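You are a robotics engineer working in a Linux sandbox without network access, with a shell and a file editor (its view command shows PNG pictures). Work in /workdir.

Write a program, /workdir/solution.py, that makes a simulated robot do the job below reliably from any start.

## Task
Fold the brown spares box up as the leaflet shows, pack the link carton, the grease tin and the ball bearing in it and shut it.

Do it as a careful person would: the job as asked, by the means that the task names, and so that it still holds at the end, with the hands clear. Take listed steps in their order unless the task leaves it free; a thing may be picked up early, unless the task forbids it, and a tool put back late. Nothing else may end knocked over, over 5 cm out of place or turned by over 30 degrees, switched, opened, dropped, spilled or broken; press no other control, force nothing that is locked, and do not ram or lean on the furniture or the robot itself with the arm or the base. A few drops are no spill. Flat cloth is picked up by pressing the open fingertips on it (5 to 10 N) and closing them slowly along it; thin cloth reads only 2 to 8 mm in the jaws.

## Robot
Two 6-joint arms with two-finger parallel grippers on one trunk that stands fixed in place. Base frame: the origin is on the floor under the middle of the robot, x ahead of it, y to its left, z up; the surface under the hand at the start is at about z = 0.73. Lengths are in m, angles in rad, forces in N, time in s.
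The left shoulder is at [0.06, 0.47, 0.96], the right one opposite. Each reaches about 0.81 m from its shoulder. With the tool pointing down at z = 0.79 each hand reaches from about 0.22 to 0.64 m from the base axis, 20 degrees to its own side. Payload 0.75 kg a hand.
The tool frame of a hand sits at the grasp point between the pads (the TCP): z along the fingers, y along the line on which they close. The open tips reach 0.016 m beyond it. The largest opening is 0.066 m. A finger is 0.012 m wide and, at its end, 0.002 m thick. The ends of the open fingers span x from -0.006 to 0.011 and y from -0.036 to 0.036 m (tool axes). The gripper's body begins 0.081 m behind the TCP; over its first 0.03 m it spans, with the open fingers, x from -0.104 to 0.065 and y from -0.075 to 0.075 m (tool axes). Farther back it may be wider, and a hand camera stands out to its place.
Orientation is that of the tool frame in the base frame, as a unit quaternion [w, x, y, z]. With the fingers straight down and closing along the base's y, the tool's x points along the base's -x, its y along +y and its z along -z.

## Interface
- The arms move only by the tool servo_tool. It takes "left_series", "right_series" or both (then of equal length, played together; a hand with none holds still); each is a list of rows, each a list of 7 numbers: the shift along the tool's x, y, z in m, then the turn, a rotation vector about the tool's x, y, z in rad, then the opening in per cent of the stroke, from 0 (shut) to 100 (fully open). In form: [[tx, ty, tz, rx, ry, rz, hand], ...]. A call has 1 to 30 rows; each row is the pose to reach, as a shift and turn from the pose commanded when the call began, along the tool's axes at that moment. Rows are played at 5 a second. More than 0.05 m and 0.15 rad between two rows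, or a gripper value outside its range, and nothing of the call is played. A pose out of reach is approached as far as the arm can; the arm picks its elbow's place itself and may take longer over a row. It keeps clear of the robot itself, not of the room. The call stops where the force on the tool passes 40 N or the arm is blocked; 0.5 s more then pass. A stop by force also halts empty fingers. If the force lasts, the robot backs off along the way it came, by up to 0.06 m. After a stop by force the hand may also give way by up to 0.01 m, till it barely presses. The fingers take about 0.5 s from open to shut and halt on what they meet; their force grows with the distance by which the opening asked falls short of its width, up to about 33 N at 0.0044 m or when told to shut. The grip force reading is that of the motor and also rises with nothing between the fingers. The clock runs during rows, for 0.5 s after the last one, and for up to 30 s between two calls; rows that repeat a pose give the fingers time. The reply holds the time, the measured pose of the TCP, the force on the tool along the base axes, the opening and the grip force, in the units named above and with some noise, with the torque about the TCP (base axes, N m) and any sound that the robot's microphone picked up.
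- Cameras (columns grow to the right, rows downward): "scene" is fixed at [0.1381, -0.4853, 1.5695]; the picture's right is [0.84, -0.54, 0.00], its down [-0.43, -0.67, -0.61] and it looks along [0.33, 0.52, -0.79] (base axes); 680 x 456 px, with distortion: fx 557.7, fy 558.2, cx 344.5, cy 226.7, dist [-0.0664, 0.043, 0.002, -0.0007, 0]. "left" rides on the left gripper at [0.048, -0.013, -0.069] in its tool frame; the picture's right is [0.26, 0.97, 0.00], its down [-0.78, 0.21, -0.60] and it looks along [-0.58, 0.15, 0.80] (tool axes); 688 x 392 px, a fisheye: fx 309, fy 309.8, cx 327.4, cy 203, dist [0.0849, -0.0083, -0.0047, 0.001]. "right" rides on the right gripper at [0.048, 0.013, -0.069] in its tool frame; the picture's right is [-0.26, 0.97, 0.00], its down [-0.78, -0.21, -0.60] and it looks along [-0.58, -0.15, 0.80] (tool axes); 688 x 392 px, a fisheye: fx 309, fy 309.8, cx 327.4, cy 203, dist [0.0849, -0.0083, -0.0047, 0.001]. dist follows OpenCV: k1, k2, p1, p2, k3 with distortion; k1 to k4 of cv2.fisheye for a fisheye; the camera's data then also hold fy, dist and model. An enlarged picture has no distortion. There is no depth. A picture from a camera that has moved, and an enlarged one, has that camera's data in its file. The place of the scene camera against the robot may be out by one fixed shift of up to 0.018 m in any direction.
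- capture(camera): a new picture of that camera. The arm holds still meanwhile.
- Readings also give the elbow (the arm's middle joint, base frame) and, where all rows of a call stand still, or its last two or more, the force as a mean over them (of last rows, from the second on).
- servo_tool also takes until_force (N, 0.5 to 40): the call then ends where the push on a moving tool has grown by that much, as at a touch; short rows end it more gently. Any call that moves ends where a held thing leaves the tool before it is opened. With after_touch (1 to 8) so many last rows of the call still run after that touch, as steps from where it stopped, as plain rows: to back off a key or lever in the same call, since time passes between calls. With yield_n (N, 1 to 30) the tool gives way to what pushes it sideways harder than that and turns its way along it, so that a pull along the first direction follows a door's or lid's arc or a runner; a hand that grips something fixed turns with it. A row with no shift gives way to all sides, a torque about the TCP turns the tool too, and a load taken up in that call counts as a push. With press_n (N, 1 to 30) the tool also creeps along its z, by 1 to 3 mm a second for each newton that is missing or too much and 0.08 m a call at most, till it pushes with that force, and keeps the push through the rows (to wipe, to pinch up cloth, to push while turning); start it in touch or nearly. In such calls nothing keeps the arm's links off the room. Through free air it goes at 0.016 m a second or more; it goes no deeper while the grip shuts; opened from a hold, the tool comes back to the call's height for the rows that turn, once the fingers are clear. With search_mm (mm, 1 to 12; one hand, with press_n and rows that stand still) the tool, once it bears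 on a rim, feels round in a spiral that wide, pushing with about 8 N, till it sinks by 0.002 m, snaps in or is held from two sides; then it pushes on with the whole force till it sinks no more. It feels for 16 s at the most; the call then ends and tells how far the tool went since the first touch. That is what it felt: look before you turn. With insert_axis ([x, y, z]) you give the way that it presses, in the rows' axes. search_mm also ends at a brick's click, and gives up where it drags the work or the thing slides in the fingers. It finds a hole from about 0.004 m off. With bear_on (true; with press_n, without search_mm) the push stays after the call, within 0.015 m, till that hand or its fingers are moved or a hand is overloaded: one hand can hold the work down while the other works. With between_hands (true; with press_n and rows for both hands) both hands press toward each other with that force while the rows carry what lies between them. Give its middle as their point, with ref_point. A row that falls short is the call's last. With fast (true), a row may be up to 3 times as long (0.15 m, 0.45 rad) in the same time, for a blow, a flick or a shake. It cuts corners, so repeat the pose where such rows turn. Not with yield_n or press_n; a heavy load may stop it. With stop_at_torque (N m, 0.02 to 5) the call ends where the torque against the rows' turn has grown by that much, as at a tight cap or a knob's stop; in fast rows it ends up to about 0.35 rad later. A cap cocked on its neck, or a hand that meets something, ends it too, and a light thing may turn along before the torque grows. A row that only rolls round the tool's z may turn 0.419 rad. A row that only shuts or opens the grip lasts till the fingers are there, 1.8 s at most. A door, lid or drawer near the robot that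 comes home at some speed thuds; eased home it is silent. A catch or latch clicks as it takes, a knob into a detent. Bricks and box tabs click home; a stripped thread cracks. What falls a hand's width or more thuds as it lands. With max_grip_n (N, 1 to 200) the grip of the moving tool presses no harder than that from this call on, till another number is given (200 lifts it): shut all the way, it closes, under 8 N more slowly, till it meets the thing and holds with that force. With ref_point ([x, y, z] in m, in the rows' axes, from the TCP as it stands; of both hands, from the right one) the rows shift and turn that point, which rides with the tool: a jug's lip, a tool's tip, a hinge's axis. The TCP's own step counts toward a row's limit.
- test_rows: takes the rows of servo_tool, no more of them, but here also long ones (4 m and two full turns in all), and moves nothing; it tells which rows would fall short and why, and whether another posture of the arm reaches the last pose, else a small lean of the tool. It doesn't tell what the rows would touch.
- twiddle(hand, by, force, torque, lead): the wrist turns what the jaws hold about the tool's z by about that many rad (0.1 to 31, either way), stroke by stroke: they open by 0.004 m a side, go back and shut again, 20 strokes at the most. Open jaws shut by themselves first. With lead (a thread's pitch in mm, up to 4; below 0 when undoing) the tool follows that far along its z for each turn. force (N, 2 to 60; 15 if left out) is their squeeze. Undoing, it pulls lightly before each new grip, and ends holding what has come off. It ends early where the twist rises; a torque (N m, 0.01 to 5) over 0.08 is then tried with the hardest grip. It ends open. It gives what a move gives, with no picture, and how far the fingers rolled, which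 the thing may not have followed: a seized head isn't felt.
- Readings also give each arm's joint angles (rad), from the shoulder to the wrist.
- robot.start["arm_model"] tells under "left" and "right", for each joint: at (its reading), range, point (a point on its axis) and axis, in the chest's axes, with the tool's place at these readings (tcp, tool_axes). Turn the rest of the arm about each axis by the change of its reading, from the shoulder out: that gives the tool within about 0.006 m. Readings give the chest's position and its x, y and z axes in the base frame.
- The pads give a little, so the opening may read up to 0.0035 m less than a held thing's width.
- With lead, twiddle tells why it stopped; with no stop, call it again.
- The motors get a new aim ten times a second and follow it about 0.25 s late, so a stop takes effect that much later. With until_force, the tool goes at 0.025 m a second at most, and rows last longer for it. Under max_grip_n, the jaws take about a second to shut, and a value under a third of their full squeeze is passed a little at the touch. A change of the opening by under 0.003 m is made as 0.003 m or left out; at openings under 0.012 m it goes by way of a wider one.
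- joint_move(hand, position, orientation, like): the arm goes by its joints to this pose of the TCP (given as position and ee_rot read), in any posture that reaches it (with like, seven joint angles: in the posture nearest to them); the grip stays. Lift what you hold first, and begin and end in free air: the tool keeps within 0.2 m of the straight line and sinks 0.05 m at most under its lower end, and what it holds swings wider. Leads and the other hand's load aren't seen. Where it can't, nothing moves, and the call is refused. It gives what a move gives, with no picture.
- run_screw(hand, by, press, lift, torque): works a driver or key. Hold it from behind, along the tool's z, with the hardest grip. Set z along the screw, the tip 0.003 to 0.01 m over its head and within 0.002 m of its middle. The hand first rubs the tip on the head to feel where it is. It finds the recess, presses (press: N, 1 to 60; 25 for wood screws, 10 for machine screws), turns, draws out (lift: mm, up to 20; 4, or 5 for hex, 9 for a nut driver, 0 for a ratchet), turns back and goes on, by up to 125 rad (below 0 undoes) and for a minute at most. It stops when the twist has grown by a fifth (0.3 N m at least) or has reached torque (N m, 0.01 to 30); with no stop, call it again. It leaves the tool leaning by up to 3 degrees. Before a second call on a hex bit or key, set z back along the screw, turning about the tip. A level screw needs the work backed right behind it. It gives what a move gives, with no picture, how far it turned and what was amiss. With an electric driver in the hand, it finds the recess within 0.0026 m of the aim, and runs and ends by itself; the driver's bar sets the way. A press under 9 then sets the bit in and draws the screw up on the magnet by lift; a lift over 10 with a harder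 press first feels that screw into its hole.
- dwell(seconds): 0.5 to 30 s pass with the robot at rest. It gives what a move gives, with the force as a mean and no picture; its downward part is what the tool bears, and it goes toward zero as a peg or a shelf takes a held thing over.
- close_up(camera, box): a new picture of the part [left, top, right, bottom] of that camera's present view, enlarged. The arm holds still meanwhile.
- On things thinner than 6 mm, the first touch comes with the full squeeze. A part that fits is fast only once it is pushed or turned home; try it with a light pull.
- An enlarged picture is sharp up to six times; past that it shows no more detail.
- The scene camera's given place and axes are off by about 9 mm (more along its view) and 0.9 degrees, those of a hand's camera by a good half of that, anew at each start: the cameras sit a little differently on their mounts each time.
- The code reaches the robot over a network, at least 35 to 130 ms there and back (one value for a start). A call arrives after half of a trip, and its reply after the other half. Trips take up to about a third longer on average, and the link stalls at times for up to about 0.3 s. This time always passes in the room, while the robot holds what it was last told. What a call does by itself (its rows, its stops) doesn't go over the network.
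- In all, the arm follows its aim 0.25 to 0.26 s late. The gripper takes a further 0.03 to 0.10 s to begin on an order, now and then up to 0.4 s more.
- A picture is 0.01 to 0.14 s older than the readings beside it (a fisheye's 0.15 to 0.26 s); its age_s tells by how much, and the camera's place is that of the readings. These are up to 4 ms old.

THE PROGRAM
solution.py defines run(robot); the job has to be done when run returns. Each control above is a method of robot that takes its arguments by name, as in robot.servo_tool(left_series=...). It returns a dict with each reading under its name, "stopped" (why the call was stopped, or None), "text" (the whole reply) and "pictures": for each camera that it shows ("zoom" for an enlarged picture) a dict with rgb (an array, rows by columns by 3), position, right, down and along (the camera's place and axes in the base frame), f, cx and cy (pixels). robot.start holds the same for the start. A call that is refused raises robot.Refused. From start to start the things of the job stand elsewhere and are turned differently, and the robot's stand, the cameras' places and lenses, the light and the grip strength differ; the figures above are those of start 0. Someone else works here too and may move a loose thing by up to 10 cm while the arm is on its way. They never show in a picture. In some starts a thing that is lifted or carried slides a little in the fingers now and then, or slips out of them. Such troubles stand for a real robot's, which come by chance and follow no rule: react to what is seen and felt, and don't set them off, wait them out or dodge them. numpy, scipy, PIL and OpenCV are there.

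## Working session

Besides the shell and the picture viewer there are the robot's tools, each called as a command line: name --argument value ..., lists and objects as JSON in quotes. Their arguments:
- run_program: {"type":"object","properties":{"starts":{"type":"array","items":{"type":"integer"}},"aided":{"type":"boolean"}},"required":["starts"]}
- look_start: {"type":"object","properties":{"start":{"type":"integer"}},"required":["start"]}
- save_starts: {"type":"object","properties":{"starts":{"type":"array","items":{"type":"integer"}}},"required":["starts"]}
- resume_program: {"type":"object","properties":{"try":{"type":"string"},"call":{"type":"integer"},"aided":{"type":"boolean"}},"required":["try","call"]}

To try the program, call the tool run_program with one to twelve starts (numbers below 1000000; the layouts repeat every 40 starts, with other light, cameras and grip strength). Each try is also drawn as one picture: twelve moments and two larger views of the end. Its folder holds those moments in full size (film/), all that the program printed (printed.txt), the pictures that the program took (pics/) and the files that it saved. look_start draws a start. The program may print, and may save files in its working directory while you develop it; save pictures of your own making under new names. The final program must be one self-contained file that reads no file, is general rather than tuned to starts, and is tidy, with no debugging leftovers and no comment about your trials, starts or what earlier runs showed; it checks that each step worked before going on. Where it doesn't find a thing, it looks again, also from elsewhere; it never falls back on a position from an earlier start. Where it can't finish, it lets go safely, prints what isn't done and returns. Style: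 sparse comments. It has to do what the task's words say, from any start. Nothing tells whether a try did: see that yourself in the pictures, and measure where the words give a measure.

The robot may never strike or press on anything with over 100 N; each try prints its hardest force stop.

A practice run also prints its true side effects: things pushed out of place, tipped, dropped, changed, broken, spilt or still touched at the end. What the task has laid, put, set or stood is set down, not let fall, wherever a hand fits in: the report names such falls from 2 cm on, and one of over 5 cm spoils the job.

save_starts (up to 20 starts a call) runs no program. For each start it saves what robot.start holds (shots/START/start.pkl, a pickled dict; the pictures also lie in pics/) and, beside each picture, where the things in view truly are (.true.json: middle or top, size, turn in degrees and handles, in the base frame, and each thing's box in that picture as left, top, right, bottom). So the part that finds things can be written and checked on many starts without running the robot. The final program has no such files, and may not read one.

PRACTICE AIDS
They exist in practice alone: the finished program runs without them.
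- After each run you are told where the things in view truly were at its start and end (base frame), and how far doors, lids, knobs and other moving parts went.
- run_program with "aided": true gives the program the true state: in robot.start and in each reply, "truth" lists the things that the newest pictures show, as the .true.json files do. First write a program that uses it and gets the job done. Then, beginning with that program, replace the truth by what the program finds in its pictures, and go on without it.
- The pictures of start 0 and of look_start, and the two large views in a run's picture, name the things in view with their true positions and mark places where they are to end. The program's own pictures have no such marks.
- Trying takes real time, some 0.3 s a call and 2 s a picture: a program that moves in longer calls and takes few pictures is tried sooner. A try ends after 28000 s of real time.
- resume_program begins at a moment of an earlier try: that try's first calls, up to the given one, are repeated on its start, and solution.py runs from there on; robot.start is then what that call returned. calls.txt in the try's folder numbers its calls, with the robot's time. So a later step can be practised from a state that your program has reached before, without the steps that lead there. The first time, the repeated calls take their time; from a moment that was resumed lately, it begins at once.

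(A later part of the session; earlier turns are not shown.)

```bash
cd /workdir; cat dev/lid.py dev/pack.py
```

```text
class Lid(Job):
    def lift_lid(self, top=56):
        """Takes the flap between the fingers and pulls the back wall and the lid off the table by it."""
        def row(rise, gap, load=0.0):
            flap = min(self.angles['flap'], 104 - rise)
            angles = dict(back=0.85 * rise, lid=0.15 * rise, flap=flap)
            p = on_panel('flap', 0, 322, angles) * 1000
            return self.at(p, stance(AY, 10, 90 - rise - flap)), gap, self.force(panel_frames(angles)['lid'][:3, 2] * load)

        self.travel('left', row(0, 0.03)[0] @ frame(p=[0, 0, -0.035]), 0.03)
        self.work('left', [row(0, 0.03)], step=0.012, hold=1)
        self.work('left', [row(0, 0)], hold=4, grip=12)
        self.work('left', [row(a, 0, 1.5) for a in np.linspace(8, top, 6)], step=0.012, hold=2)
        self.peek('lifted', 'left', 0, 0.45, (0, 120, 60))
        self.work('left', [row(a, 0) for a in np.linspace(top - 10, 24, 3)], step=0.015)
        self.work('left', [row(22, 0.03)], hold=1)
        self.move('left', self.arms['left'].goal @ frame(p=[0, 0, -0.04]))

    def lid_row(self, back, lid, along, load=1.5, gap=0.04):
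        angles = dict(back=back, lid=lid)
        R = stance(AX, np.interp(back + lid, (20, 50, 130, 165, 180), (60, 66, 60, 50, 43)))
        return self.against('lid', angles, (0, along), R, 0, gap), gap, self.force(panel_frames(angles)['lid'][:3, 2] * load)

    def swing_lid(self):
        """Gets under the raised lid and carries it over, till it leans on the fingers above the box."""
        def row(rise, load=1.5):
            back = min(0.72 * rise, 90)
            return self.lid_row(back, rise - back, np.interp(rise, (20, 60, 125, 150), (280, 262, 250, 228)), load)

        self.grip_front(-33, 43)
        if self.rise() < 8:
            self.hoped = dict(back=13)
            self.lift_lid()
            self.look(160, ['left'], ['back', 'lid'])
        rise = np.clip(self.rise(), 16, 115)
        first = row(rise, 0)
        self.travel('left', frame(p=self.force([0, 0.05, 0])) @ first[0], 0.04)
        self.work('left', [first] + [row(r) for r in (28, 38, 50, 60, 75, 90, 105, 122) if r > rise], step=0.015, hold=1)
        self.peek('122', 'left', 0, 0.45, (0, 60, 60))
        self.release_front()
        self.move('left', row(138), row(152), step=0.01, hold=1)

    def lean_lid(self):
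        """The same for a lid that has sprung back. Its crease gives more now, so the fingers bear close to it."""
        back, lid = self.angles['back'], self.angles['lid']
        self.press('right', self.at([0, -83, 53], stance(-AX, 45)), 10, 0.05)
        self.holder = ('right', 10, inv(self.arms['right'].pose()) @ self.box)
        first = self.lid_row(back, lid, 166, 0)
        self.travel('left', frame(p=self.force([0, 0.04, 0])) @ first[0], 0.04, 0.16)
        self.work('left', [first] + [self.lid_row(*a, 166, 2.5) for a in np.linspace((back, lid), (90, 62), 6)[1:]], step=0.008, hold=1)
        self.peek('leant', 'left', 0, 0.45, (0, 60, 60))
        self.let_go()
        self.move('right', frame(p=[0, -0.06, 0]) @ self.arms['right'].goal)

    def tuck(self):
        """One right finger keeps the lid down, the other bends the flap in; the left hand stands behind the box."""
        def tips(gape, flap):
            angles = dict(back=90, lid=90 - gape, flap=flap)
            return on_panel('lid', 0, 272, angles, 0) * 1000, on_panel('flap', 0, 321, angles, 0) * 1000

        def row(upper, lower, load=0.0, down=1.5):
            _, y, z = upper - lower
            gap = np.hypot(y, z) / 1000
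            return self.at(lower, stance(AY, 0, -np.degrees(np.arctan2(z, y))), -1, gap), gap, self.force([0, load, -down])

        def both(*path, **options):
            self.play({'right': [row(*tips(gape, flap), load) for gape, flap, load in path],
                       'left': [(stop, 0.05, self.force([0, -load, 0])) for _, _, load in path]}, step=0.005, turn=0.06, hold=1, **options)

        now = self.angles['flap']
        first = row(*tips(28, now - 10))
        self.travel('right', frame(p=UP * 0.02) @ first[0], first[1], 0.16)
        self.move('right', row(*tips(23, now)), step=0.008, hold=1)
        self.peek('engaged', 'right', 0, 0.3, (0, -20, 60))
        stop = self.against('back', dict(back=90), (0, 126), stance(AX, 48), 0, 0.05)
        self.move('left', frame(p=self.force([0, 0.02, 0.02])) @ self.arms['left'].goal, frame(p=self.force([0, 0.025, 0.045])) @ stop,
                  frame(p=self.force([0, 0.02, 0])) @ stop, gap=0.05)
        self.move('left', stop, step=0.008, hold=1)
        self.peek('behind', 'left', 0, 0.3, (0, -20, 60))
        load = 2.5
        both((21, 85, 1.5), (19, 100, 2), (18, 112, load))
        for _ in range(4):
            short = self.tip('left')[1] - self.tip('right', -1)[1] - (91.3 - tips(18, 112)[1][1])
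            self.peek(f'short {short:.1f}', 'right', -1, 0.3, (0, -20, 60))
            if short < 2:
                break
            load += min(0.5 * short, 2.5)
            both((18, 112, load))
        both((13, 108, load), (9.5, 104, load))
        self.peek('tuck', 'right', -1, 0.3, (0, -20, 60))
        rest = np.array([0, -86, 57])
        for gape in (6, 0):
            self.play({'right': [row(tips(gape, 90)[0], rest, 0, 3)], 'left': [(stop, None, None)]}, step=0.005, turn=0.06, hold=1)
            self.peek(f'shut {self.tip("right", 1)[2] - tips(gape, 90)[0][2]:.1f}', 'right', 1, 0.3, (0, -20, 60))
            if self.tip('right', 1)[2] > tips(gape, 90)[0][2] + 4:
                break
def radius(name):
    return np.hypot(*THINGS[name]['size']) / 2 if name == CARTON else THINGS[name]['size'][0] / 2


def off_segment(p, a, b):
    t = np.clip((p - a) @ (b - a) / max((b - a) @ (b - a), 1e-9), 0, 1)
    return np.linalg.norm(p - a - np.multiply.outer(t, b - a), axis=-1)


def plan_rake(places, card, near, right):
    """The fewest straight slides, past the card and one another, that leave the things clear and in easy reach."""
    names, r = list(places), [radius(n) for n in places]
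    far, row = min(0.575, near + 0.29), max(right + 0.034, -0.24)
    xs = np.linspace(max(near + 0.045, 0.3), far - 0.012, 5)
    spots = np.array([*places.values(), *[(x, row) for x in xs], *[(x, y) for x in xs[::2] for y in (-0.14, -0.07)], (far + 0.06, row)])

    def stowed(state):
        P = spots[list(state)]
        return all(P[i, 1] < max(row + 0.01, -0.205) and 0.275 < P[i, 0] < far and
                   all(np.linalg.norm(P[i] - P[j]) > r[i] + r[j] + 0.012 for j in range(i)) for i in range(len(P)))

    def passes(a, b, points, room):
        return off_segment(points, spots[a], spots[b]).min() >= min(room + 0.012, np.linalg.norm(points - spots[a], axis=1).min() - 0.002)

    queue, seen = [(0.0, tuple(range(len(names))), ())], set()
    while queue:
        cost, state, moves = heapq.heappop(queue)
        if state in seen:
            continue
        seen.add(state)
        if stowed(state):
            return [(names[i], spots[b]) for i, b in moves]
        for i, a in enumerate(state):
            for b in range(len(names), len(spots)):
                after = state[:i] + (b,) + state[i + 1:]
                if after not in seen and passes(a, b, card, r[i]) and all(passes(a, b, spots[[c]], r[i] + r[j]) for j, c in enumerate(state) if j != i):
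                    heapq.heappush(queue, (cost + 0.3 + np.linalg.norm(spots[a] - spots[b]), after, moves + ((i, b),)))
    return None


# Points on the table, and the right hand camera's offset from them.
OVERVIEWS = [((0.46, -0.22), (-0.06, -0.2, 0.31)), ((0.46, -0.24), (-0.18, -0.04, 0.28)), ((0.38, -0.04), (-0.1, -0.02, 0.3)),
             ((0.46, 0.0), (-0.06, -0.18, 0.29)), ((0.54, -0.04), (-0.18, -0.04, 0.28)), ((0.34, -0.08), (-0.1, -0.02, 0.3)),
             ((0.54, -0.2), (-0.18, -0.04, 0.28)), ((0.38, -0.2), (0.0, -0.16, 0.28))]


class Packer(Eyes):
    def fingers_at(self, p, height, R):
        return frame(R, [*p[:2], TABLE + height] - fingertip(R, 0, 0))

    def overviews(self, views):
        """One picture after another, from those of these places that the right hand can reach."""
        for target, offset in views:
            T = watch_pose(self.arms['right'], np.r_[target, TABLE + HEIGHT], offset)
            if self.reaches('right', T):
                self.travel('right', T, STROKE, 0.13)
                self.robot.fresh = {}  # dev
                yield self.hand_picture('right')

    def find_things(self, names, inside=False):
        """Looks from one place after another till all these things have been seen."""
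        into_box = [(apply(self.box, [x, 0, 0])[:2], (-0.04, -0.14 if self.rise() > 12 else -0.08, 0.25)) for x in (0, 0.05)]
        found = {}
        for cam in self.overviews(into_box + OVERVIEWS if inside else OVERVIEWS + into_box):
            found.update({n: T for n in names if n not in found and (T := find_thing(cam, n, *self.edges)) is not None})
            if len(found) == len(names):
                self.things.update(found)
                return
        raise Trouble('cannot find the ' + ' or the '.join(n for n in names if n not in found))

    def hover(self, name, stance_for):
        """Brings the open fingers over a thing. Gives its place and the stance, or None if it has moved."""
        T, R = self.things[name], stance_for(self.things[name])
        height = 0.075 if np.abs(apply(inv(self.box), T[:3, 3])[:2]).max() < 0.15 and self.angles['front'] > 12 else HEIGHT + 0.04
        self.travel('right', self.fingers_at(T[:3, 3], height, R) @ frame(p=[0.012, 0, 0]), STROKE, 0.085)
        confirmed = np.linalg.norm(self.sought.get(name, 0) - T[:2, 3]) < 0.006
        self.sought[name] = T[:2, 3]
        for _ in range(2):
            seen = find_thing(self.hand_picture('right'), name, *self.edges)
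            seen = T if seen is None and confirmed else seen
            if seen is None or np.linalg.norm((seen - T)[:2, 3]) > 0.012:
                return None
        return seen[:2, 3], stance_for(seen)

    def rake(self, name, goal):
        """Slides a thing over the table under two fingertips."""
        def tilted(T):
            close = np.cross(self.arms['right'].chain.shoulder - T[:3, 3], UP)
            return stance(close, max(self.least_tilt('right', p + UP * HEIGHT, close) for p in (T[:3, 3], np.r_[goal, TABLE])))

        if found := self.hover(name, tilted):
            start, R = found
            C = self.press('right', self.fingers_at(start, HEIGHT, R), 5, 0.028)
            self.shove({'right': (frame(p=np.r_[goal - start, 0]) @ C, 6)})
            self.lift_off('right')

    def in_box(self, name):
        return apply(inv(self.box), self.things[name][:3, 3])[:2] * 1000

    def shift(self, name):
        """Slides a thing that lies in the box to its spot. The hand comes and goes from the front, under the lid."""
        start = np.clip(self.in_box(name), (-48, -50), (48, 45))
        end = start + THINGS[name]['spot'] - self.in_box(name)
        R = stance(-AX, np.interp(min(start[1], end[1]), (-50, -15), (10, 32)))
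        self.travel('right', self.at([start[0], min(start[1], -25), 46], R), 0.026, 0.075)
        self.move('right', self.at([*start, 46], R), step=0.015)
        self.peek('over', 'right', 0, 0.35, (0, 0, 60))
        C = self.press('right', self.at([*start, CARD + HEIGHT * 1000], R), 4)
        self.shove({'right': (frame(p=self.force([*(end - start) / 1000, 0])) @ C, 5)})
        self.peek('slid', 'right', 0, 0.35, (0, 0, 60))
        self.lift_off('right')
        self.move('right', self.at([end[0], min(end[1], -25), 46], R), step=0.015)

    def stow(self, names=tuple(THINGS)):
        """Slides the things out of the box's way and into easy reach."""
        for _ in range(10):
            self.find_things(names)
            card = apply(self.box, (placed_panels(np.eye(4), self.angles)[0, OWNER] @ SPOT[..., None])[:, :3, 0])[:, :2]
            plan = plan_rake({n: self.things[n][:2, 3] for n in names}, card, *self.edges)
            if not plan:
                return
            self.note(f'rake {plan[0][0]} {self.things[plan[0][0]][:2, 3].round(3)} {plan[0][1].round(2)}')
            self.attempt(self.rake, *plan[0])

    def holds(self, name):
        return abs(self.arms['right'].gap - THINGS[name]['size'][1]) < 0.005

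    def carry(self, goal):
        """Takes what the right hand holds to a pose, just clear of the walls."""
        up, over, close = (frame(T[:3, :3], [*T[:2, 3], goal[2, 3] + z]) for T, z in ((self.arms['right'].goal, 0.066), (goal, 0.066), (goal, 0.024)))
        self.move('right', up, over, step=0.015, turn=0.07, carrying=True)
        self.move('right', close, step=0.012, carrying=True)
        self.move('right', goal, step=0.006, hold=1, carrying=True)

    def put_in(self, name):
        arm, thing = self.arms['right'], THINGS[name]
        if found := self.hover(name, lambda T: stance(T[:3, 1] * np.sign(T[:3, 1] @ [-0.5, 0.87, 0]) if name == CARTON else AY, 12)):
            p, R = found
            source = self.fingers_at(p, 0.002, R)
            self.move('right', self.fingers_at(p, HEIGHT + 0.025, R))
            self.settle('right', self.fingers_at(p, HEIGHT + 0.008, R))
            self.move('right', source, step=0.008, hold=1)
            self.move('right', source, gap=0, hold=6, grip=thing['grip'])
            try:
                if self.holds(name):
                    if apply(inv(self.box), source[:3, 3])[1] < -0.135:
                        gate = self.at([thing['spot'][0], -142, 34], stance(AY, 12))
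                        self.move('right', self.fingers_at(p, 0.034, R), gate, step=0.015, turn=0.07, carrying=True)
                    self.carry(self.at([*thing['spot'], 4], stance(AY, 12)))
            except Trouble as trouble:
                self.note(f'CARRY {trouble}')
                if self.holds(name):
                    self.carry(source)
            self.move('right', arm.goal, gap=thing['size'][1] + 0.009, hold=2)
            self.move('right', self.above('right', arm.goal, 0.095), step=0.02)
```

run_program --starts '[78]'

```text
start 78: the program ran to its end; ended at 1557 s after 679 calls; force stops 0; side effects: none; picture: runs/118_start78/film.png
truly, at the start (base frame, m): brown spares box middle [0.39, 0.078, 0.731], turned -17.0 degrees; link carton middle [0.623, -0.209, 0.739], turned 102.0 degrees; brown spares box inside top [0.39, 0.079, 0.733], turned -17.0 degrees; grease tin middle [0.537, -0.167, 0.739], turned 36.0 degrees; ball bearing middle [0.393, -0.169, 0.739], turned -128.0 degrees; brown spares box inner wall middle [0.341, -0.083, 0.731], turned to 0.0 degrees (shut 90.0, open 0.0); brown spares box wall top middle [0.349, -0.057, 0.731], turned to -0.0 degrees (shut 90.0, open 0.0); brown spares box right front ear middle [0.459, -0.061, 0.731], turned to -0.0 degrees (shut 90.0, open 0.0); brown spares box front wall middle [0.357, -0.03, 0.731], turned to -0.0 degrees (shut 90.0, open 0.0); brown spares box left side middle [0.287, 0.108, 0.731], turned to -0.0 degrees (shut 90.0, open 0.0); brown spares box left front ear middle [0.255, 0.001, 0.731], turned to -0.0 degrees (shut 90.0, open 0.0); wheel fork middle [0.404, -0.439, 0.751], turned -88.0 degrees; wheel fork middle [0.274, -0.437, 0.751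], turned -92.0 degrees; brown spares box left back ear middle [0.32, 0.215, 0.731], turned to 0.0 degrees (shut 90.0, open 0.0); brown spares box back wall middle [0.422, 0.185, 0.731], turned to -0.0 degrees (shut 90.0, open 0.0); brown spares box right side middle [0.492, 0.047, 0.731], turned to 0.0 degrees (shut 90.0, open 0.0)
truly, at the end (base frame, m): brown spares box inside top [0.406, -0.124, 0.733], turned -1.0 degrees; wheel fork middle [0.274, -0.511, 0.751], turned -87.0 degrees; wheel fork middle [0.274, -0.437, 0.751], turned -92.0 degrees; wheel fork middle [0.404, -0.508, 0.751], turned -93.0 degrees; wheel fork middle [0.404, -0.439, 0.751], turned -88.0 degrees; brown spares box wall top middle [0.405, -0.209, 0.782], turned to 87.0 degrees (shut 90.0, open 0.0); brown spares box front wall middle [0.404, -0.212, 0.757], turned to 89.4 degrees (shut 90.0, open 0.0); brown spares box inner wall middle [0.405, -0.205, 0.757], turned to 92.1 degrees (shut 90.0, open 0.0)
truly, parts that move: brown spares box inner wall turns from 90 (shut) to 0 (open) degrees: 0 at the start, 0 to 112.7 on the way, 92.1 at the end; brown spares box wall top turns from 90 (shut) to 0 (open) degrees: -0 at the start, -0 to 101.5 on the way, 87 at the end; brown spares box right front ear turns from 90 (shut) to 0 (open) degrees: -0 at the start, -72.2 to 137.8 on the way, 89.6 at the end; brown spares box front wall turns from 90 (shut) to 0 (open) degrees: -0 at the start, -0.1 to 92.4 on the way, 89.4 at the end; brown spares box left side turns from 90 (shut) to 0 (open) degrees: -0 at the start, -0 to 157.5 on the way, 89.6 at the end; brown spares box left front ear turns from 90 (shut) to 0 (open) degrees: -0 at the start, -67.5 to 140.5 on the way, 89.6 at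 the end; brown spares box left back ear turns from 90 (shut) to 0 (open) degrees: 0 at the start, -67.4 to 172 on the way, 90.2 at the end; brown spares box back wall turns from 90 (shut) to 0 (open) degrees: -0 at the start, -0.4 to 90.5 on the way, 87.5 at the end
The box is folded, packed and shut.
```

View /workdir/runs/118_start78/film.png

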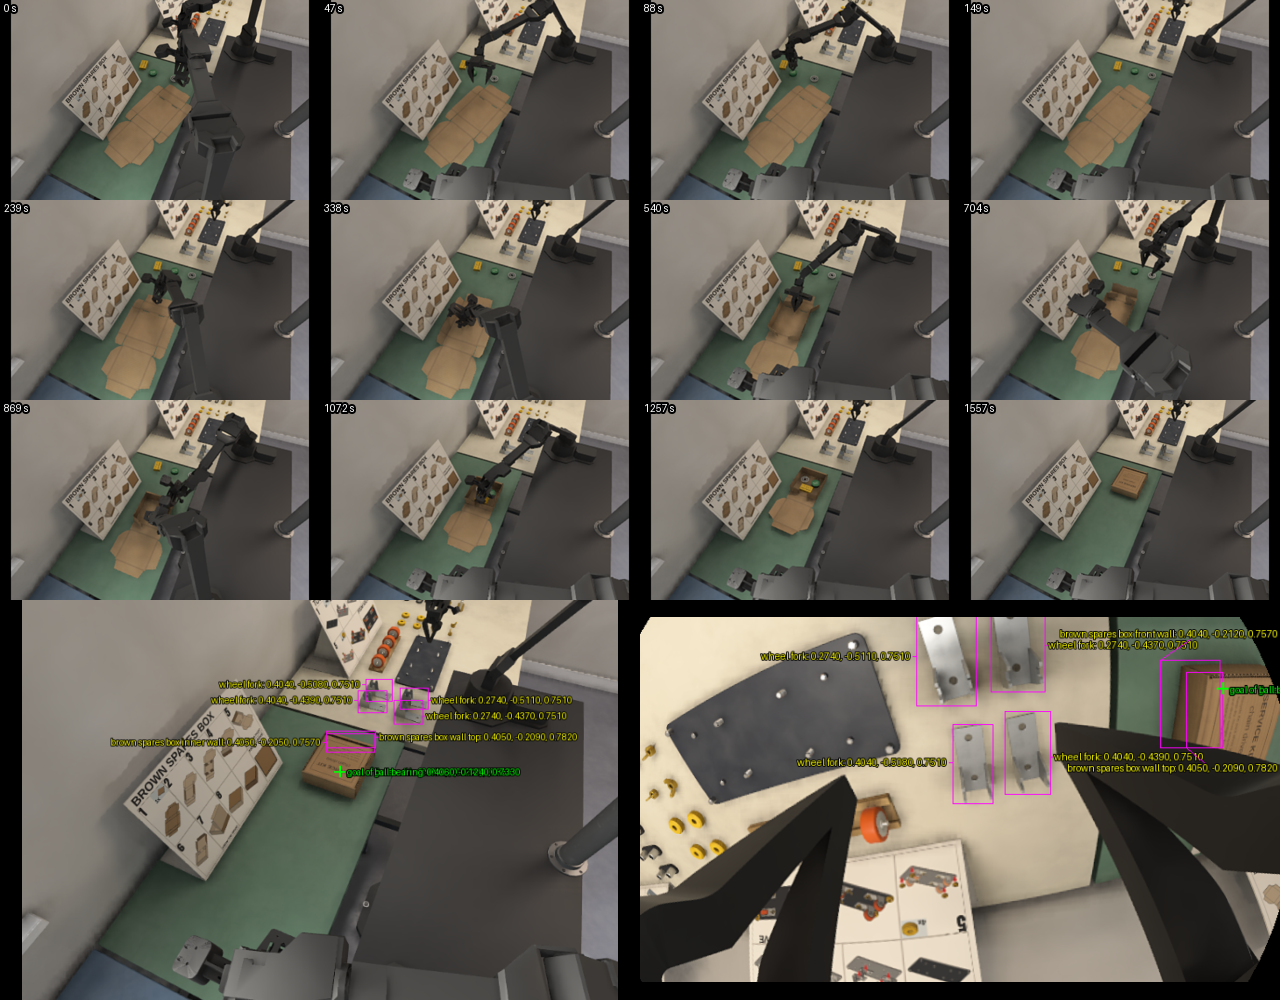

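```bash
cd /workdir; cat fin.py
```

```text
"""fin.py RUN: the packed and the final moment of each try in one picture."""
import sys,glob,cv2,numpy as np
T=[]
for d in sorted(glob.glob(f'/workdir/runs/{sys.argv[1]}_start*')):
    f=sorted(glob.glob(d+'/film/*.png')); row=[]
    for p in f[-2:]:
        im=cv2.imread(p); h,w=im.shape[:2]; im=cv2.resize(im[int(h*.42):,int(w*.42):int(w*.95)],(228,168),interpolation=cv2.INTER_AREA); row.append(im)
    im=np.hstack(row); cv2.putText(im,d.split('_')[-1],(4,14),0,.5,(0,255,255),1); T.append(im)
while len(T)%3: T.append(T[0]*0)
cv2.imwrite('/workdir/pics/m.png',np.vstack([np.hstack(T[i:i+3]) for i in range(0,len(T),3)]))
```

run_program --starts '[79,80,81,82,87,89,94,100,109,116,121,122]'

```text
start 79: the program ran to its end; ended at 1554 s after 692 calls; force stops 0; side effects: none; picture: runs/119_start79/film.png
truly, at the start (base frame, m): brown spares box middle [0.47, 0.18, 0.731], turned 11.0 degrees; link carton middle [0.479, -0.105, 0.739], turned -33.0 degrees; brown spares box inside top [0.47, 0.182, 0.733], turned 11.0 degrees; grease tin middle [0.433, -0.204, 0.739], turned -64.0 degrees; ball bearing middle [0.343, -0.103, 0.739], turned 161.0 degrees; brown spares box left side middle [0.365, 0.16, 0.731], turned to 0.0 degrees (shut 90.0, open 0.0); brown spares box left front ear middle [0.387, 0.049, 0.731], turned to -0.0 degrees (shut 90.0, open 0.0); brown spares box inner wall middle [0.502, 0.015, 0.731], turned to 0.0 degrees (shut 90.0, open 0.0); brown spares box wall top middle [0.497, 0.043, 0.731], turned to -0.0 degrees (shut 90.0, open 0.0); brown spares box left back ear middle [0.344, 0.269, 0.731], turned to 0.0 degrees (shut 90.0, open 0.0); wheel fork middle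 [0.324, -0.387, 0.751], turned -92.0 degrees; wheel fork middle [0.454, -0.389, 0.751], turned -88.0 degrees; brown spares box front wall middle [0.491, 0.07, 0.731], turned to -0.0 degrees (shut 90.0, open 0.0); brown spares box back wall middle [0.449, 0.29, 0.731], turned to -0.0 degrees (shut 90.0, open 0.0); brown spares box left lid wing middle [0.333, 0.379, 0.731], turned to 0.0 degrees (shut 90.0, open 0.0); wheel fork middle [0.324, -0.461, 0.751], turned -87.0 degrees
truly, at the end (base frame, m): wheel fork middle [0.324, -0.461, 0.751], turned -87.0 degrees; wheel fork middle [0.324, -0.387, 0.751], turned -92.0 degrees; wheel fork middle [0.454, -0.459, 0.751], turned -93.0 degrees; wheel fork middle [0.454, -0.389, 0.751], turned -88.0 degrees; brown spares box wall top middle [0.408, -0.221, 0.782], turned to 86.1 degrees (shut 90.0, open 0.0); brown spares box front wall middle [0.408, -0.225, 0.757], turned to 89.4 degrees (shut 90.0, open 0.0); brown spares box inner wall middle [0.408, -0.218, 0.757], turned to 93.0 degrees (shut 90.0, open 0.0)
truly, parts that move: brown spares box left side turns from 90 (shut) to 0 (open) degrees: 0 at the start, 0 to 154.9 on the way, 89.6 at the end; brown spares box left front ear turns from 90 (shut) to 0 (open) degrees: -0 at the start, -59.3 to 139.9 on the way, 89.6 at the end; brown spares box inner wall turns from 90 (shut) to 0 (open) degrees: 0 at the start, -0.1 to 117.4 on the way, 93 at the end; brown spares box wall top turns from 90 (shut) to 0 (open) degrees: -0 at the start, -0 to 106.6 on the way, 86.1 at the end; brown spares box left back ear turns from 90 (shut) to 0 (open) degrees: 0 at the start, -59.2 to 172 on the way, 90 at the end; brown spares box front wall turns from 90 (shut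) to 0 (open) degrees: -0 at the start, -0.1 to 92.5 on the way, 89.4 at the end; brown spares box back wall turns from 90 (shut) to 0 (open) degrees: -0 at the start, -0.1 to 90.5 on the way, 87.6 at the end; brown spares box left lid wing turns from 90 (shut) to 0 (open) degrees: 0 at the start, 0 to 172 on the way, 95.5 at the end
The box is folded, packed and shut.

start 80: the program ran to its end; ended at 1513 s after 691 calls; force stops 0; side effects: none; picture: runs/119_start80/film.png
truly, at the start (base frame, m): brown spares box middle [0.383, 0.051, 0.731], turned 5.0 degrees; link carton middle [0.605, -0.185, 0.739], turned -106.0 degrees; brown spares box inside top [0.383, 0.053, 0.733], turned 5.0 degrees; grease tin middle [0.434, -0.265, 0.739], turned 164.0 degrees; ball bearing middle [0.607, -0.281, 0.739], turned -152.0 degrees; brown spares box left side middle [0.277, 0.042, 0.731], turned to 0.0 degrees (shut 90.0, open 0.0); brown spares box left front ear middle [0.287, -0.07, 0.731], turned to -0.0 degrees (shut 90.0, open 0.0); brown spares box front wall middle [0.393, -0.06, 0.731], turned to -0.0 degrees (shut 90.0, open 0.0); brown spares box left back ear middle [0.268, 0.153, 0.731], turned to 0.0 degrees (shut 90.0, open 0.0); brown spares box wall top middle [0.395, -0.088, 0.731], turned to -0.0 degrees (shut 90.0, open 0.0); brown spares box back wall middle [0.374, 0.163, 0.731], turned to -0.0 degrees (shut 90.0, open 0.0); brown spares box inner wall middle [0.398, -0.116, 0.731], turned to -0.0 degrees (shut 90.0, open 0.0); wheel fork middle [0.404, -0.489, 0.751], turned -88.0 degrees; brown spares box right side middle [0.49, 0.06, 0.731], turned to 0.0 degrees (shut 90.0, open 0.0); wheel fork middle [0.274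, -0.487, 0.751], turned -92.0 degrees; brown spares box right front ear middle [0.499, -0.052, 0.731], turned to -0.0 degrees (shut 90.0, open 0.0)
truly, at the end (base frame, m): brown spares box inside top [0.406, -0.14, 0.733], turned -1.0 degrees; wheel fork middle [0.274, -0.487, 0.751], turned -92.0 degrees; wheel fork middle [0.274, -0.561, 0.751], turned -87.0 degrees; polish bottle middle [0.4, 0.618, 0.77], turned -90.0 degrees; felt wheel middle [0.322, 0.654, 0.739], turned 90.0 degrees; wheel fork middle [0.404, -0.489, 0.751], turned -88.0 degrees; wheel fork middle [0.404, -0.559, 0.751], turned -93.0 degrees; compound bar middle [0.405, 0.689, 0.766], turned -98.0 degrees; felt wheel middle [0.322, 0.737, 0.739], turned 90.0 degrees; compound bar middle [0.405, 0.757, 0.766], turned -84.0 degrees; brown spares box wall top middle [0.405, -0.225, 0.782], turned to 78.3 degrees (shut 90.0, open 0.0); brown spares box front wall middle [0.405, -0.228, 0.757], turned to 89.6 degrees (shut 90.0, open 0.0); compound bar middle [0.405, 0.825, 0.766], turned -87.0 degrees; brown spares box inner wall middle [0.405, -0.221, 0.758], turned to 100.7 degrees (shut 90.0, open 0.0); brown spares box lid flap middle [0.405, -0.217, 0.755], turned to 85.4 degrees (shut 90.0, open 0.0)
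truly, parts that move: brown spares box left side turns from 90 (shut) to 0 (open) degrees: 0 at the start, 0 to 157.6 on the way, 89.6 at the end; brown spares box left front ear turns from 90 (shut) to 0 (open) degrees: -0 at the start, -67.7 to 139.6 on the way, 89.6 at the end; brown spares box front wall turns from 90 (shut) to 0 (open) degrees: -0 at the start, -0.1 to 92.1 on the way, 89.6 at the end; brown spares box left back ear turns from 90 (shut) to 0 (open) degrees: 0 at the start, -67.7 to 172 on the way, 89.5 at the end; brown spares box wall top turns from 90 (shut) to 0 (open) degrees: -0 at the start, -0 to 100.5 on the way, 78.3 at the end; brown spares box back wall turns from 90 (shut) to 0 (open) degrees: -0 at the start, -0.1 to 90.5 on the way, 87.4 at the end; brown spares box inner wall turns from 90 (shut) to 0 (open) degrees: -0 at the start, -0 to 116.2 on the way, 100.7 at the end; brown spares box right side turns from 90 (shut) to 0 (open) degrees: 0 at the start, 0 to 158.8 on the way, 89.6 at the end
The box is folded, packed and shut.

start 81: the program ran to its end; ended at 1584 s after 711 calls; force stops 0; side effects: none; picture: runs/119_start81/film.png
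truly, at the start (base frame, m): brown spares box middle [0.433, 0.145, 0.731], turned -10.0 degrees; link carton middle [0.551, -0.076, 0.739], turned -150.0 degrees; brown spares box inside top [0.434, 0.147, 0.733], turned -10.0 degrees; grease tin middle [0.52, -0.209, 0.739], turned -54.0 degrees; ball bearing middle [0.391, -0.121, 0.739], turned 62.0 degrees; brown spares box left side middle [0.329, 0.164, 0.731], turned to -0.0 degrees (shut 90.0, open 0.0); brown spares box left back ear middle [0.349, 0.274, 0.731], turned to 0.0 degrees (shut 90.0, open 0.0); brown spares box back wall middle [0.453, 0.255, 0.731], turned to -0.0 degrees (shut 90.0, open 0.0); brown spares box left front ear middle [0.309, 0.054, 0.731], turned to -0.0 degrees (shut 90.0, open 0.0); brown spares box inner wall middle [0.403, -0.02, 0.731], turned to 0.0 degrees (shut 90.0, open 0.0); brown spares box front wall middle [0.413, 0.035, 0.731], turned to -0.0 degrees (shut 90.0, open 0.0); brown spares box left lid wing middle [0.378, 0.38, 0.731], turned to 0.0 degrees (shut 90.0, open 0.0); brown spares box right side middle [0.538, 0.126, 0.731], turned to -0.0 degrees (shut 90.0, open 0.0); brown spares box lid middle [0.473, 0.36, 0.731], turned to 0.0 degrees (shut 90.0, open 0.0); brown spares box right back ear middle [0.558, 0.236, 0.731], turned to 0.0 degrees (shut 90.0, open 0.0); brown spares box wall top middle [0.408, 0.007, 0.731], turned to -0.0 degrees (shut 90.0, open 0.0)
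truly, at the end (base frame, m): brown spares box inside top [0.418, -0.135, 0.733], turned 1.0 degrees; wheel fork middle [0.324, -0.461, 0.751], turned -87.0 degrees; wheel fork middle [0.324, -0.387, 0.751], turned -92.0 degrees; wheel fork middle [0.454, -0.459, 0.751], turned -93.0 degrees; wheel fork middle [0.454, -0.389, 0.751], turned -88.0 degrees; brown spares box wall top middle [0.42, -0.22, 0.782], turned to 89.0 degrees (shut 90.0, open 0.0); brown spares box front wall middle [0.42, -0.223, 0.757], turned to 89.4 degrees (shut 90.0, open 0.0); brown spares box inner wall middle [0.42, -0.216, 0.757], turned to 90.2 degrees (shut 90.0, open 0.0)
truly, parts that move: brown spares box left side turns from 90 (shut) to 0 (open) degrees: -0 at the start, -0 to 156.7 on the way, 89.4 at the end; brown spares box left back ear turns from 90 (shut) to 0 (open) degrees: 0 at the start, -64.8 to 172 on the way, 90.7 at the end; brown spares box back wall turns from 90 (shut) to 0 (open) degrees: -0 at the start, -0.3 to 90.5 on the way, 87.7 at the end; brown spares box left front ear turns from 90 (shut) to 0 (open) degrees: -0 at the start, -64.9 to 143.4 on the way, 89.6 at the end; brown spares box inner wall turns from 90 (shut) to 0 (open) degrees: 0 at the start, 0 to 112 on the way, 90.2 at the end; brown spares box front wall turns from 90 (shut) to 0 (open) degrees: -0 at the start, -0.1 to 91.9 on the way, 89.4 at the end; brown spares box left lid wing turns from 90 (shut) to 0 (open) degrees: 0 at the start, 0 to 172 on the way, 95.3 at the end; brown spares box right side turns from 90 (shut) to 0 (open) degrees: -0 at the start, -0 to 159.1 on the way, 89.5 at the end
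The box is folded, packed and shut.

start 82: the program ran to its end; ended at 1485 s after 670 calls; force stops 0; side effects: none; picture: runs/119_start82/film.png
truly, at the start (base frame, m): brown spares box middle [0.466, 0.181, 0.731], turned 1.0 degrees; link carton middle [0.613, -0.127, 0.739], turned -173.0 degrees; brown spares box inside top [0.466, 0.183, 0.733], turned 1.0 degrees; grease tin middle [0.521, -0.08, 0.739], turned -31.0 degrees; ball bearing middle [0.438, -0.13, 0.739], turned 100.0 degrees; brown spares box left side middle [0.359, 0.18, 0.731], turned to -0.0 degrees (shut 90.0, open 0.0); brown spares box left front ear middle [0.361, 0.067, 0.731], turned to -0.0 degrees (shut 90.0, open 0.0); brown spares box left back ear middle [0.358, 0.291, 0.731], turned to 0.0 degrees (shut 90.0, open 0.0); brown spares box front wall middle [0.468, 0.069, 0.731], turned to -0.0 degrees (shut 90.0, open 0.0); brown spares box wall top middle [0.468, 0.041, 0.731], turned to -0.0 degrees (shut 90.0, open 0.0); brown spares box back wall middle [0.465, 0.293, 0.731], turned to -0.0 degrees (shut 90.0, open 0.0); brown spares box inner wall middle [0.468, 0.013, 0.731], turned to 0.0 degrees (shut 90.0, open 0.0); brown spares box right side middle [0.573, 0.182, 0.731], turned to -0.0 degrees (shut 90.0, open 0.0); brown spares box right front ear middle [0.574, 0.07, 0.731], turned to -0.0 degrees (shut 90.0, open 0.0); brown spares box right back ear middle [0.571, 0.294, 0.731], turned to 0.0 degrees (shut 90.0, open 0.0); brown spares box left lid wing middle [0.367, 0.401, 0.731], turned to 0.0 degrees (shut 90.0, open 0.0)
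truly, at the end (base frame, m): brown spares box inside top [0.424, -0.141, 0.733], turned 0.0 degrees; wheel fork middle [0.374, -0.461, 0.751], turned -87.0 degrees; wheel fork middle [0.374, -0.387, 0.751], turned -92.0 degrees; wheel fork middle [0.504, -0.459, 0.751], turned -93.0 degrees; felt wheel middle [0.422, 0.754, 0.739], turned 90.0 degrees; polish bottle middle [0.5, 0.718, 0.77], turned -90.0 degrees; wheel fork middle [0.504, -0.389, 0.751], turned -88.0 degrees; brown spares box wall top middle [0.423, -0.227, 0.782], turned to 88.1 degrees (shut 90.0, open 0.0); brown spares box front wall middle [0.423, -0.23, 0.757], turned to 89.4 degrees (shut 90.0, open 0.0); brown spares box inner wall middle [0.423, -0.223, 0.757], turned to 91.0 degrees (shut 90.0, open 0.0); brown spares box lid flap middle [0.423, -0.218, 0.759], turned to 86.5 degrees (shut 90.0, open 0.0); compound bar middle [0.505, 0.789, 0.766], turned -98.0 degrees; felt wheel middle [0.422, 0.837, 0.739], turned 90.0 degrees
truly, parts that move: brown spares box left side turns from 90 (shut) to 0 (open) degrees: -0 at the start, -0 to 157.2 on the way, 89.4 at the end; brown spares box left front ear turns from 90 (shut) to 0 (open) degrees: -0 at the start, -66.7 to 135.9 on the way, 89.6 at the end; brown spares box left back ear turns from 90 (shut) to 0 (open) degrees: 0 at the start, -66.7 to 172 on the way, 90.2 at the end; brown spares box front wall turns from 90 (shut) to 0 (open) degrees: -0 at the start, -0.1 to 92.1 on the way, 89.4 at the end; brown spares box wall top turns from 90 (shut) to 0 (open) degrees: -0 at the start, -0 to 106.1 on the way, 88.1 at the end; brown spares box back wall turns from 90 (shut) to 0 (open) degrees: -0 at the start, -0.1 to 90.5 on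 the way, 87.5 at the end; brown spares box inner wall turns from 90 (shut) to 0 (open) degrees: 0 at the start, 0 to 109.7 on the way, 91 at the end; brown spares box right side turns from 90 (shut) to 0 (open) degrees: -0 at the start, -0 to 159.1 on the way, 89.6 at the end
The box is folded, packed and shut.

start 87: the program ran to its end; ended at 2726 s after 1660 calls; force stops 0; side effects: none; picture: runs/119_start87/film.png
truly, at the start (base frame, m): brown spares box middle [0.455, 0.155, 0.731], turned 20.0 degrees; link carton middle [0.491, -0.114, 0.739], turned -174.0 degrees; brown spares box inside top [0.454, 0.157, 0.733], turned 20.0 degrees; grease tin middle [0.482, -0.203, 0.739], turned 105.0 degrees; ball bearing middle [0.364, -0.122, 0.739], turned 3.0 degrees; wheel fork middle [0.324, -0.387, 0.751], turned -92.0 degrees; wheel fork middle [0.454, -0.389, 0.751], turned -88.0 degrees; brown spares box left front ear middle [0.394, 0.013, 0.731], turned to -0.0 degrees (shut 90.0, open 0.0); brown spares box left side middle [0.355, 0.118, 0.731], turned to 0.0 degrees (shut 90.0, open 0.0); brown spares box left back ear middle [0.316, 0.223, 0.731], turned to 0.0 degrees (shut 90.0, open 0.0); wheel fork middle [0.324, -0.461, 0.751], turned -87.0 degrees; brown spares box inner wall middle [0.513, -0.003, 0.731], turned to -0.0 degrees (shut 90.0, open 0.0); wheel fork middle [0.454, -0.458, 0.751], turned -93.0 degrees; brown spares box wall top middle [0.503, 0.023, 0.731], turned to -0.0 degrees (shut 90.0, open 0.0); brown spares box front wall middle [0.493, 0.05, 0.731], turned to -0.0 degrees (shut 90.0, open 0.0); brown spares box back wall middle [0.416, 0.26, 0.731], turned to -0.0 degrees (shut 90.0,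 open 0.0)
truly, at the end (base frame, m): brown spares box middle [0.407, -0.037, 0.731], turned 0.0 degrees; link carton middle [0.566, -0.234, 0.739], turned -175.0 degrees; brown spares box inside top [0.407, -0.035, 0.733], turned 0.0 degrees; grease tin middle [0.374, -0.059, 0.742], turned 105.0 degrees; ball bearing middle [0.349, -0.231, 0.739], turned -24.0 degrees; wheel fork middle [0.324, -0.461, 0.751], turned -87.0 degrees; wheel fork middle [0.324, -0.387, 0.751], turned -92.0 degrees; wheel fork middle [0.454, -0.458, 0.751], turned -93.0 degrees; wheel fork middle [0.454, -0.389, 0.751], turned -88.0 degrees; polish bottle middle [0.45, 0.718, 0.77], turned -90.0 degrees; felt wheel middle [0.372, 0.754, 0.739], turned 90.0 degrees; brown spares box lid flap middle [0.405, 0.283, 0.732], turned to 0.0 degrees (shut 90.0, open 0.0); compound bar middle [0.455, 0.789, 0.766], turned -98.0 degrees; felt wheel middle [0.372, 0.837, 0.739], turned 90.0 degrees; brown spares box left lid wing middle [0.309, 0.184, 0.732], turned to 0.2 degrees (shut 90.0, open 0.0); compound bar middle [0.455, 0.857, 0.766], turned -84.0 degrees
truly, parts that move: brown spares box left front ear turns from 90 (shut) to 0 (open) degrees: -0 at the start, -68.3 to 145.4 on the way, 89.6 at the end; brown spares box left side turns from 90 (shut) to 0 (open) degrees: 0 at the start, 0 to 157.7 on the way, 90 at the end; brown spares box left back ear turns from 90 (shut) to 0 (open) degrees: 0 at the start, -68.2 to 172 on the way, 89.8 at the end; brown spares box inner wall turns from 90 (shut) to 0 (open) degrees: -0 at the start, -0 to 111.1 on the way, 86.3 at the end; brown spares box wall top turns from 90 (shut) to 0 (open) degrees: -0 at the start, -0 to 111 on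 the way, 92.9 at the end; brown spares box front wall turns from 90 (shut) to 0 (open) degrees: -0 at the start, -0.1 to 91.8 on the way, 89.5 at the end; brown spares box back wall turns from 90 (shut) to 0 (open) degrees: -0 at the start, -0.2 to 0.6 on the way, -0 at the end; brown spares box lid flap turns from 90 (shut) to 0 (open) degrees: 0 at the start, 0 to 0 on the way, 0 at the end
Stopped: could not pack all three things. Not done: packing it, shutting it.

start 89: the program ran to its end; ended at 1582 s after 709 calls; force stops 0; side effects: none; picture: runs/119_start89/film.png
truly, at the start (base frame, m): brown spares box middle [0.401, 0.205, 0.731], turned 9.0 degrees; link carton middle [0.564, -0.157, 0.739], turned 20.0 degrees; brown spares box inside top [0.401, 0.207, 0.733], turned 9.0 degrees; grease tin middle [0.37, -0.091, 0.739], turned -45.0 degrees; ball bearing middle [0.343, -0.234, 0.739], turned -154.0 degrees; brown spares box inner wall middle [0.426, 0.039, 0.731], turned to 0.0 degrees (shut 90.0, open 0.0); brown spares box left front ear middle [0.313, 0.078, 0.731], turned to -0.0 degrees (shut 90.0, open 0.0); brown spares box wall top middle [0.422, 0.067, 0.731], turned to -0.0 degrees (shut 90.0, open 0.0); brown spares box front wall middle [0.418, 0.095, 0.731], turned to -0.0 degrees (shut 90.0, open 0.0); brown spares box left side middle [0.296, 0.19, 0.731], turned to -0.0 degrees (shut 90.0, open 0.0); brown spares box left back ear middle [0.279, 0.3, 0.731], turned to 0.0 degrees (shut 90.0, open 0.0); brown spares box back wall middle [0.384, 0.316, 0.731], turned to -0.0 degrees (shut 90.0, open 0.0); brown spares box right front ear middle [0.523, 0.11, 0.731], turned to -0.0 degrees (shut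 90.0, open 0.0); brown spares box right side middle [0.507, 0.221, 0.731], turned to -0.0 degrees (shut 90.0, open 0.0); box leaflet middle [0.649, 0.143, 0.873], turned -93.0 degrees; brown spares box right back ear middle [0.49, 0.331, 0.731], turned to 0.0 degrees (shut 90.0, open 0.0)
truly, at the end (base frame, m): brown spares box inside top [0.409, -0.126, 0.733], turned 0.0 degrees; wheel fork middle [0.274, -0.511, 0.751], turned -87.0 degrees; wheel fork middle [0.274, -0.437, 0.751], turned -92.0 degrees; wheel fork middle [0.404, -0.508, 0.751], turned -93.0 degrees; polish bottle middle [0.4, 0.668, 0.77], turned -90.0 degrees; wheel fork middle [0.404, -0.439, 0.751], turned -88.0 degrees; brown spares box wall top middle [0.409, -0.211, 0.781], turned to 92.3 degrees (shut 90.0, open 0.0); brown spares box front wall middle [0.409, -0.215, 0.757], turned to 89.4 degrees (shut 90.0, open 0.0); brown spares box inner wall middle [0.409, -0.208, 0.757], turned to 86.9 degrees (shut 90.0, open 0.0)
truly, parts that move: brown spares box inner wall turns from 90 (shut) to 0 (open) degrees: 0 at the start, 0 to 110 on the way, 86.9 at the end; brown spares box left front ear turns from 90 (shut) to 0 (open) degrees: -0 at the start, -62.2 to 143.1 on the way, 89.6 at the end; brown spares box wall top turns from 90 (shut) to 0 (open) degrees: -0 at the start, -0 to 109.9 on the way, 92.3 at the end; brown spares box front wall turns from 90 (shut) to 0 (open) degrees: -0 at the start, -0.1 to 92.1 on the way, 89.4 at the end; brown spares box left side turns from 90 (shut) to 0 (open) degrees: -0 at the start, -0 to 155.8 on the way, 90 at the end; brown spares box left back ear turns from 90 (shut) to 0 (open) degrees: 0 at the start, -62.1 to 172 on the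 way, 91.2 at the end; brown spares box back wall turns from 90 (shut) to 0 (open) degrees: -0 at the start, -0.8 to 90.6 on the way, 87.8 at the end; brown spares box right front ear turns from 90 (shut) to 0 (open) degrees: -0 at the start, -71.1 to 137.3 on the way, 89.6 at the end
The box is folded, packed and shut.

start 94: the program ran to its end; ended at 1528 s after 682 calls; force stops 0; side effects: none; picture: runs/119_start94/film.png
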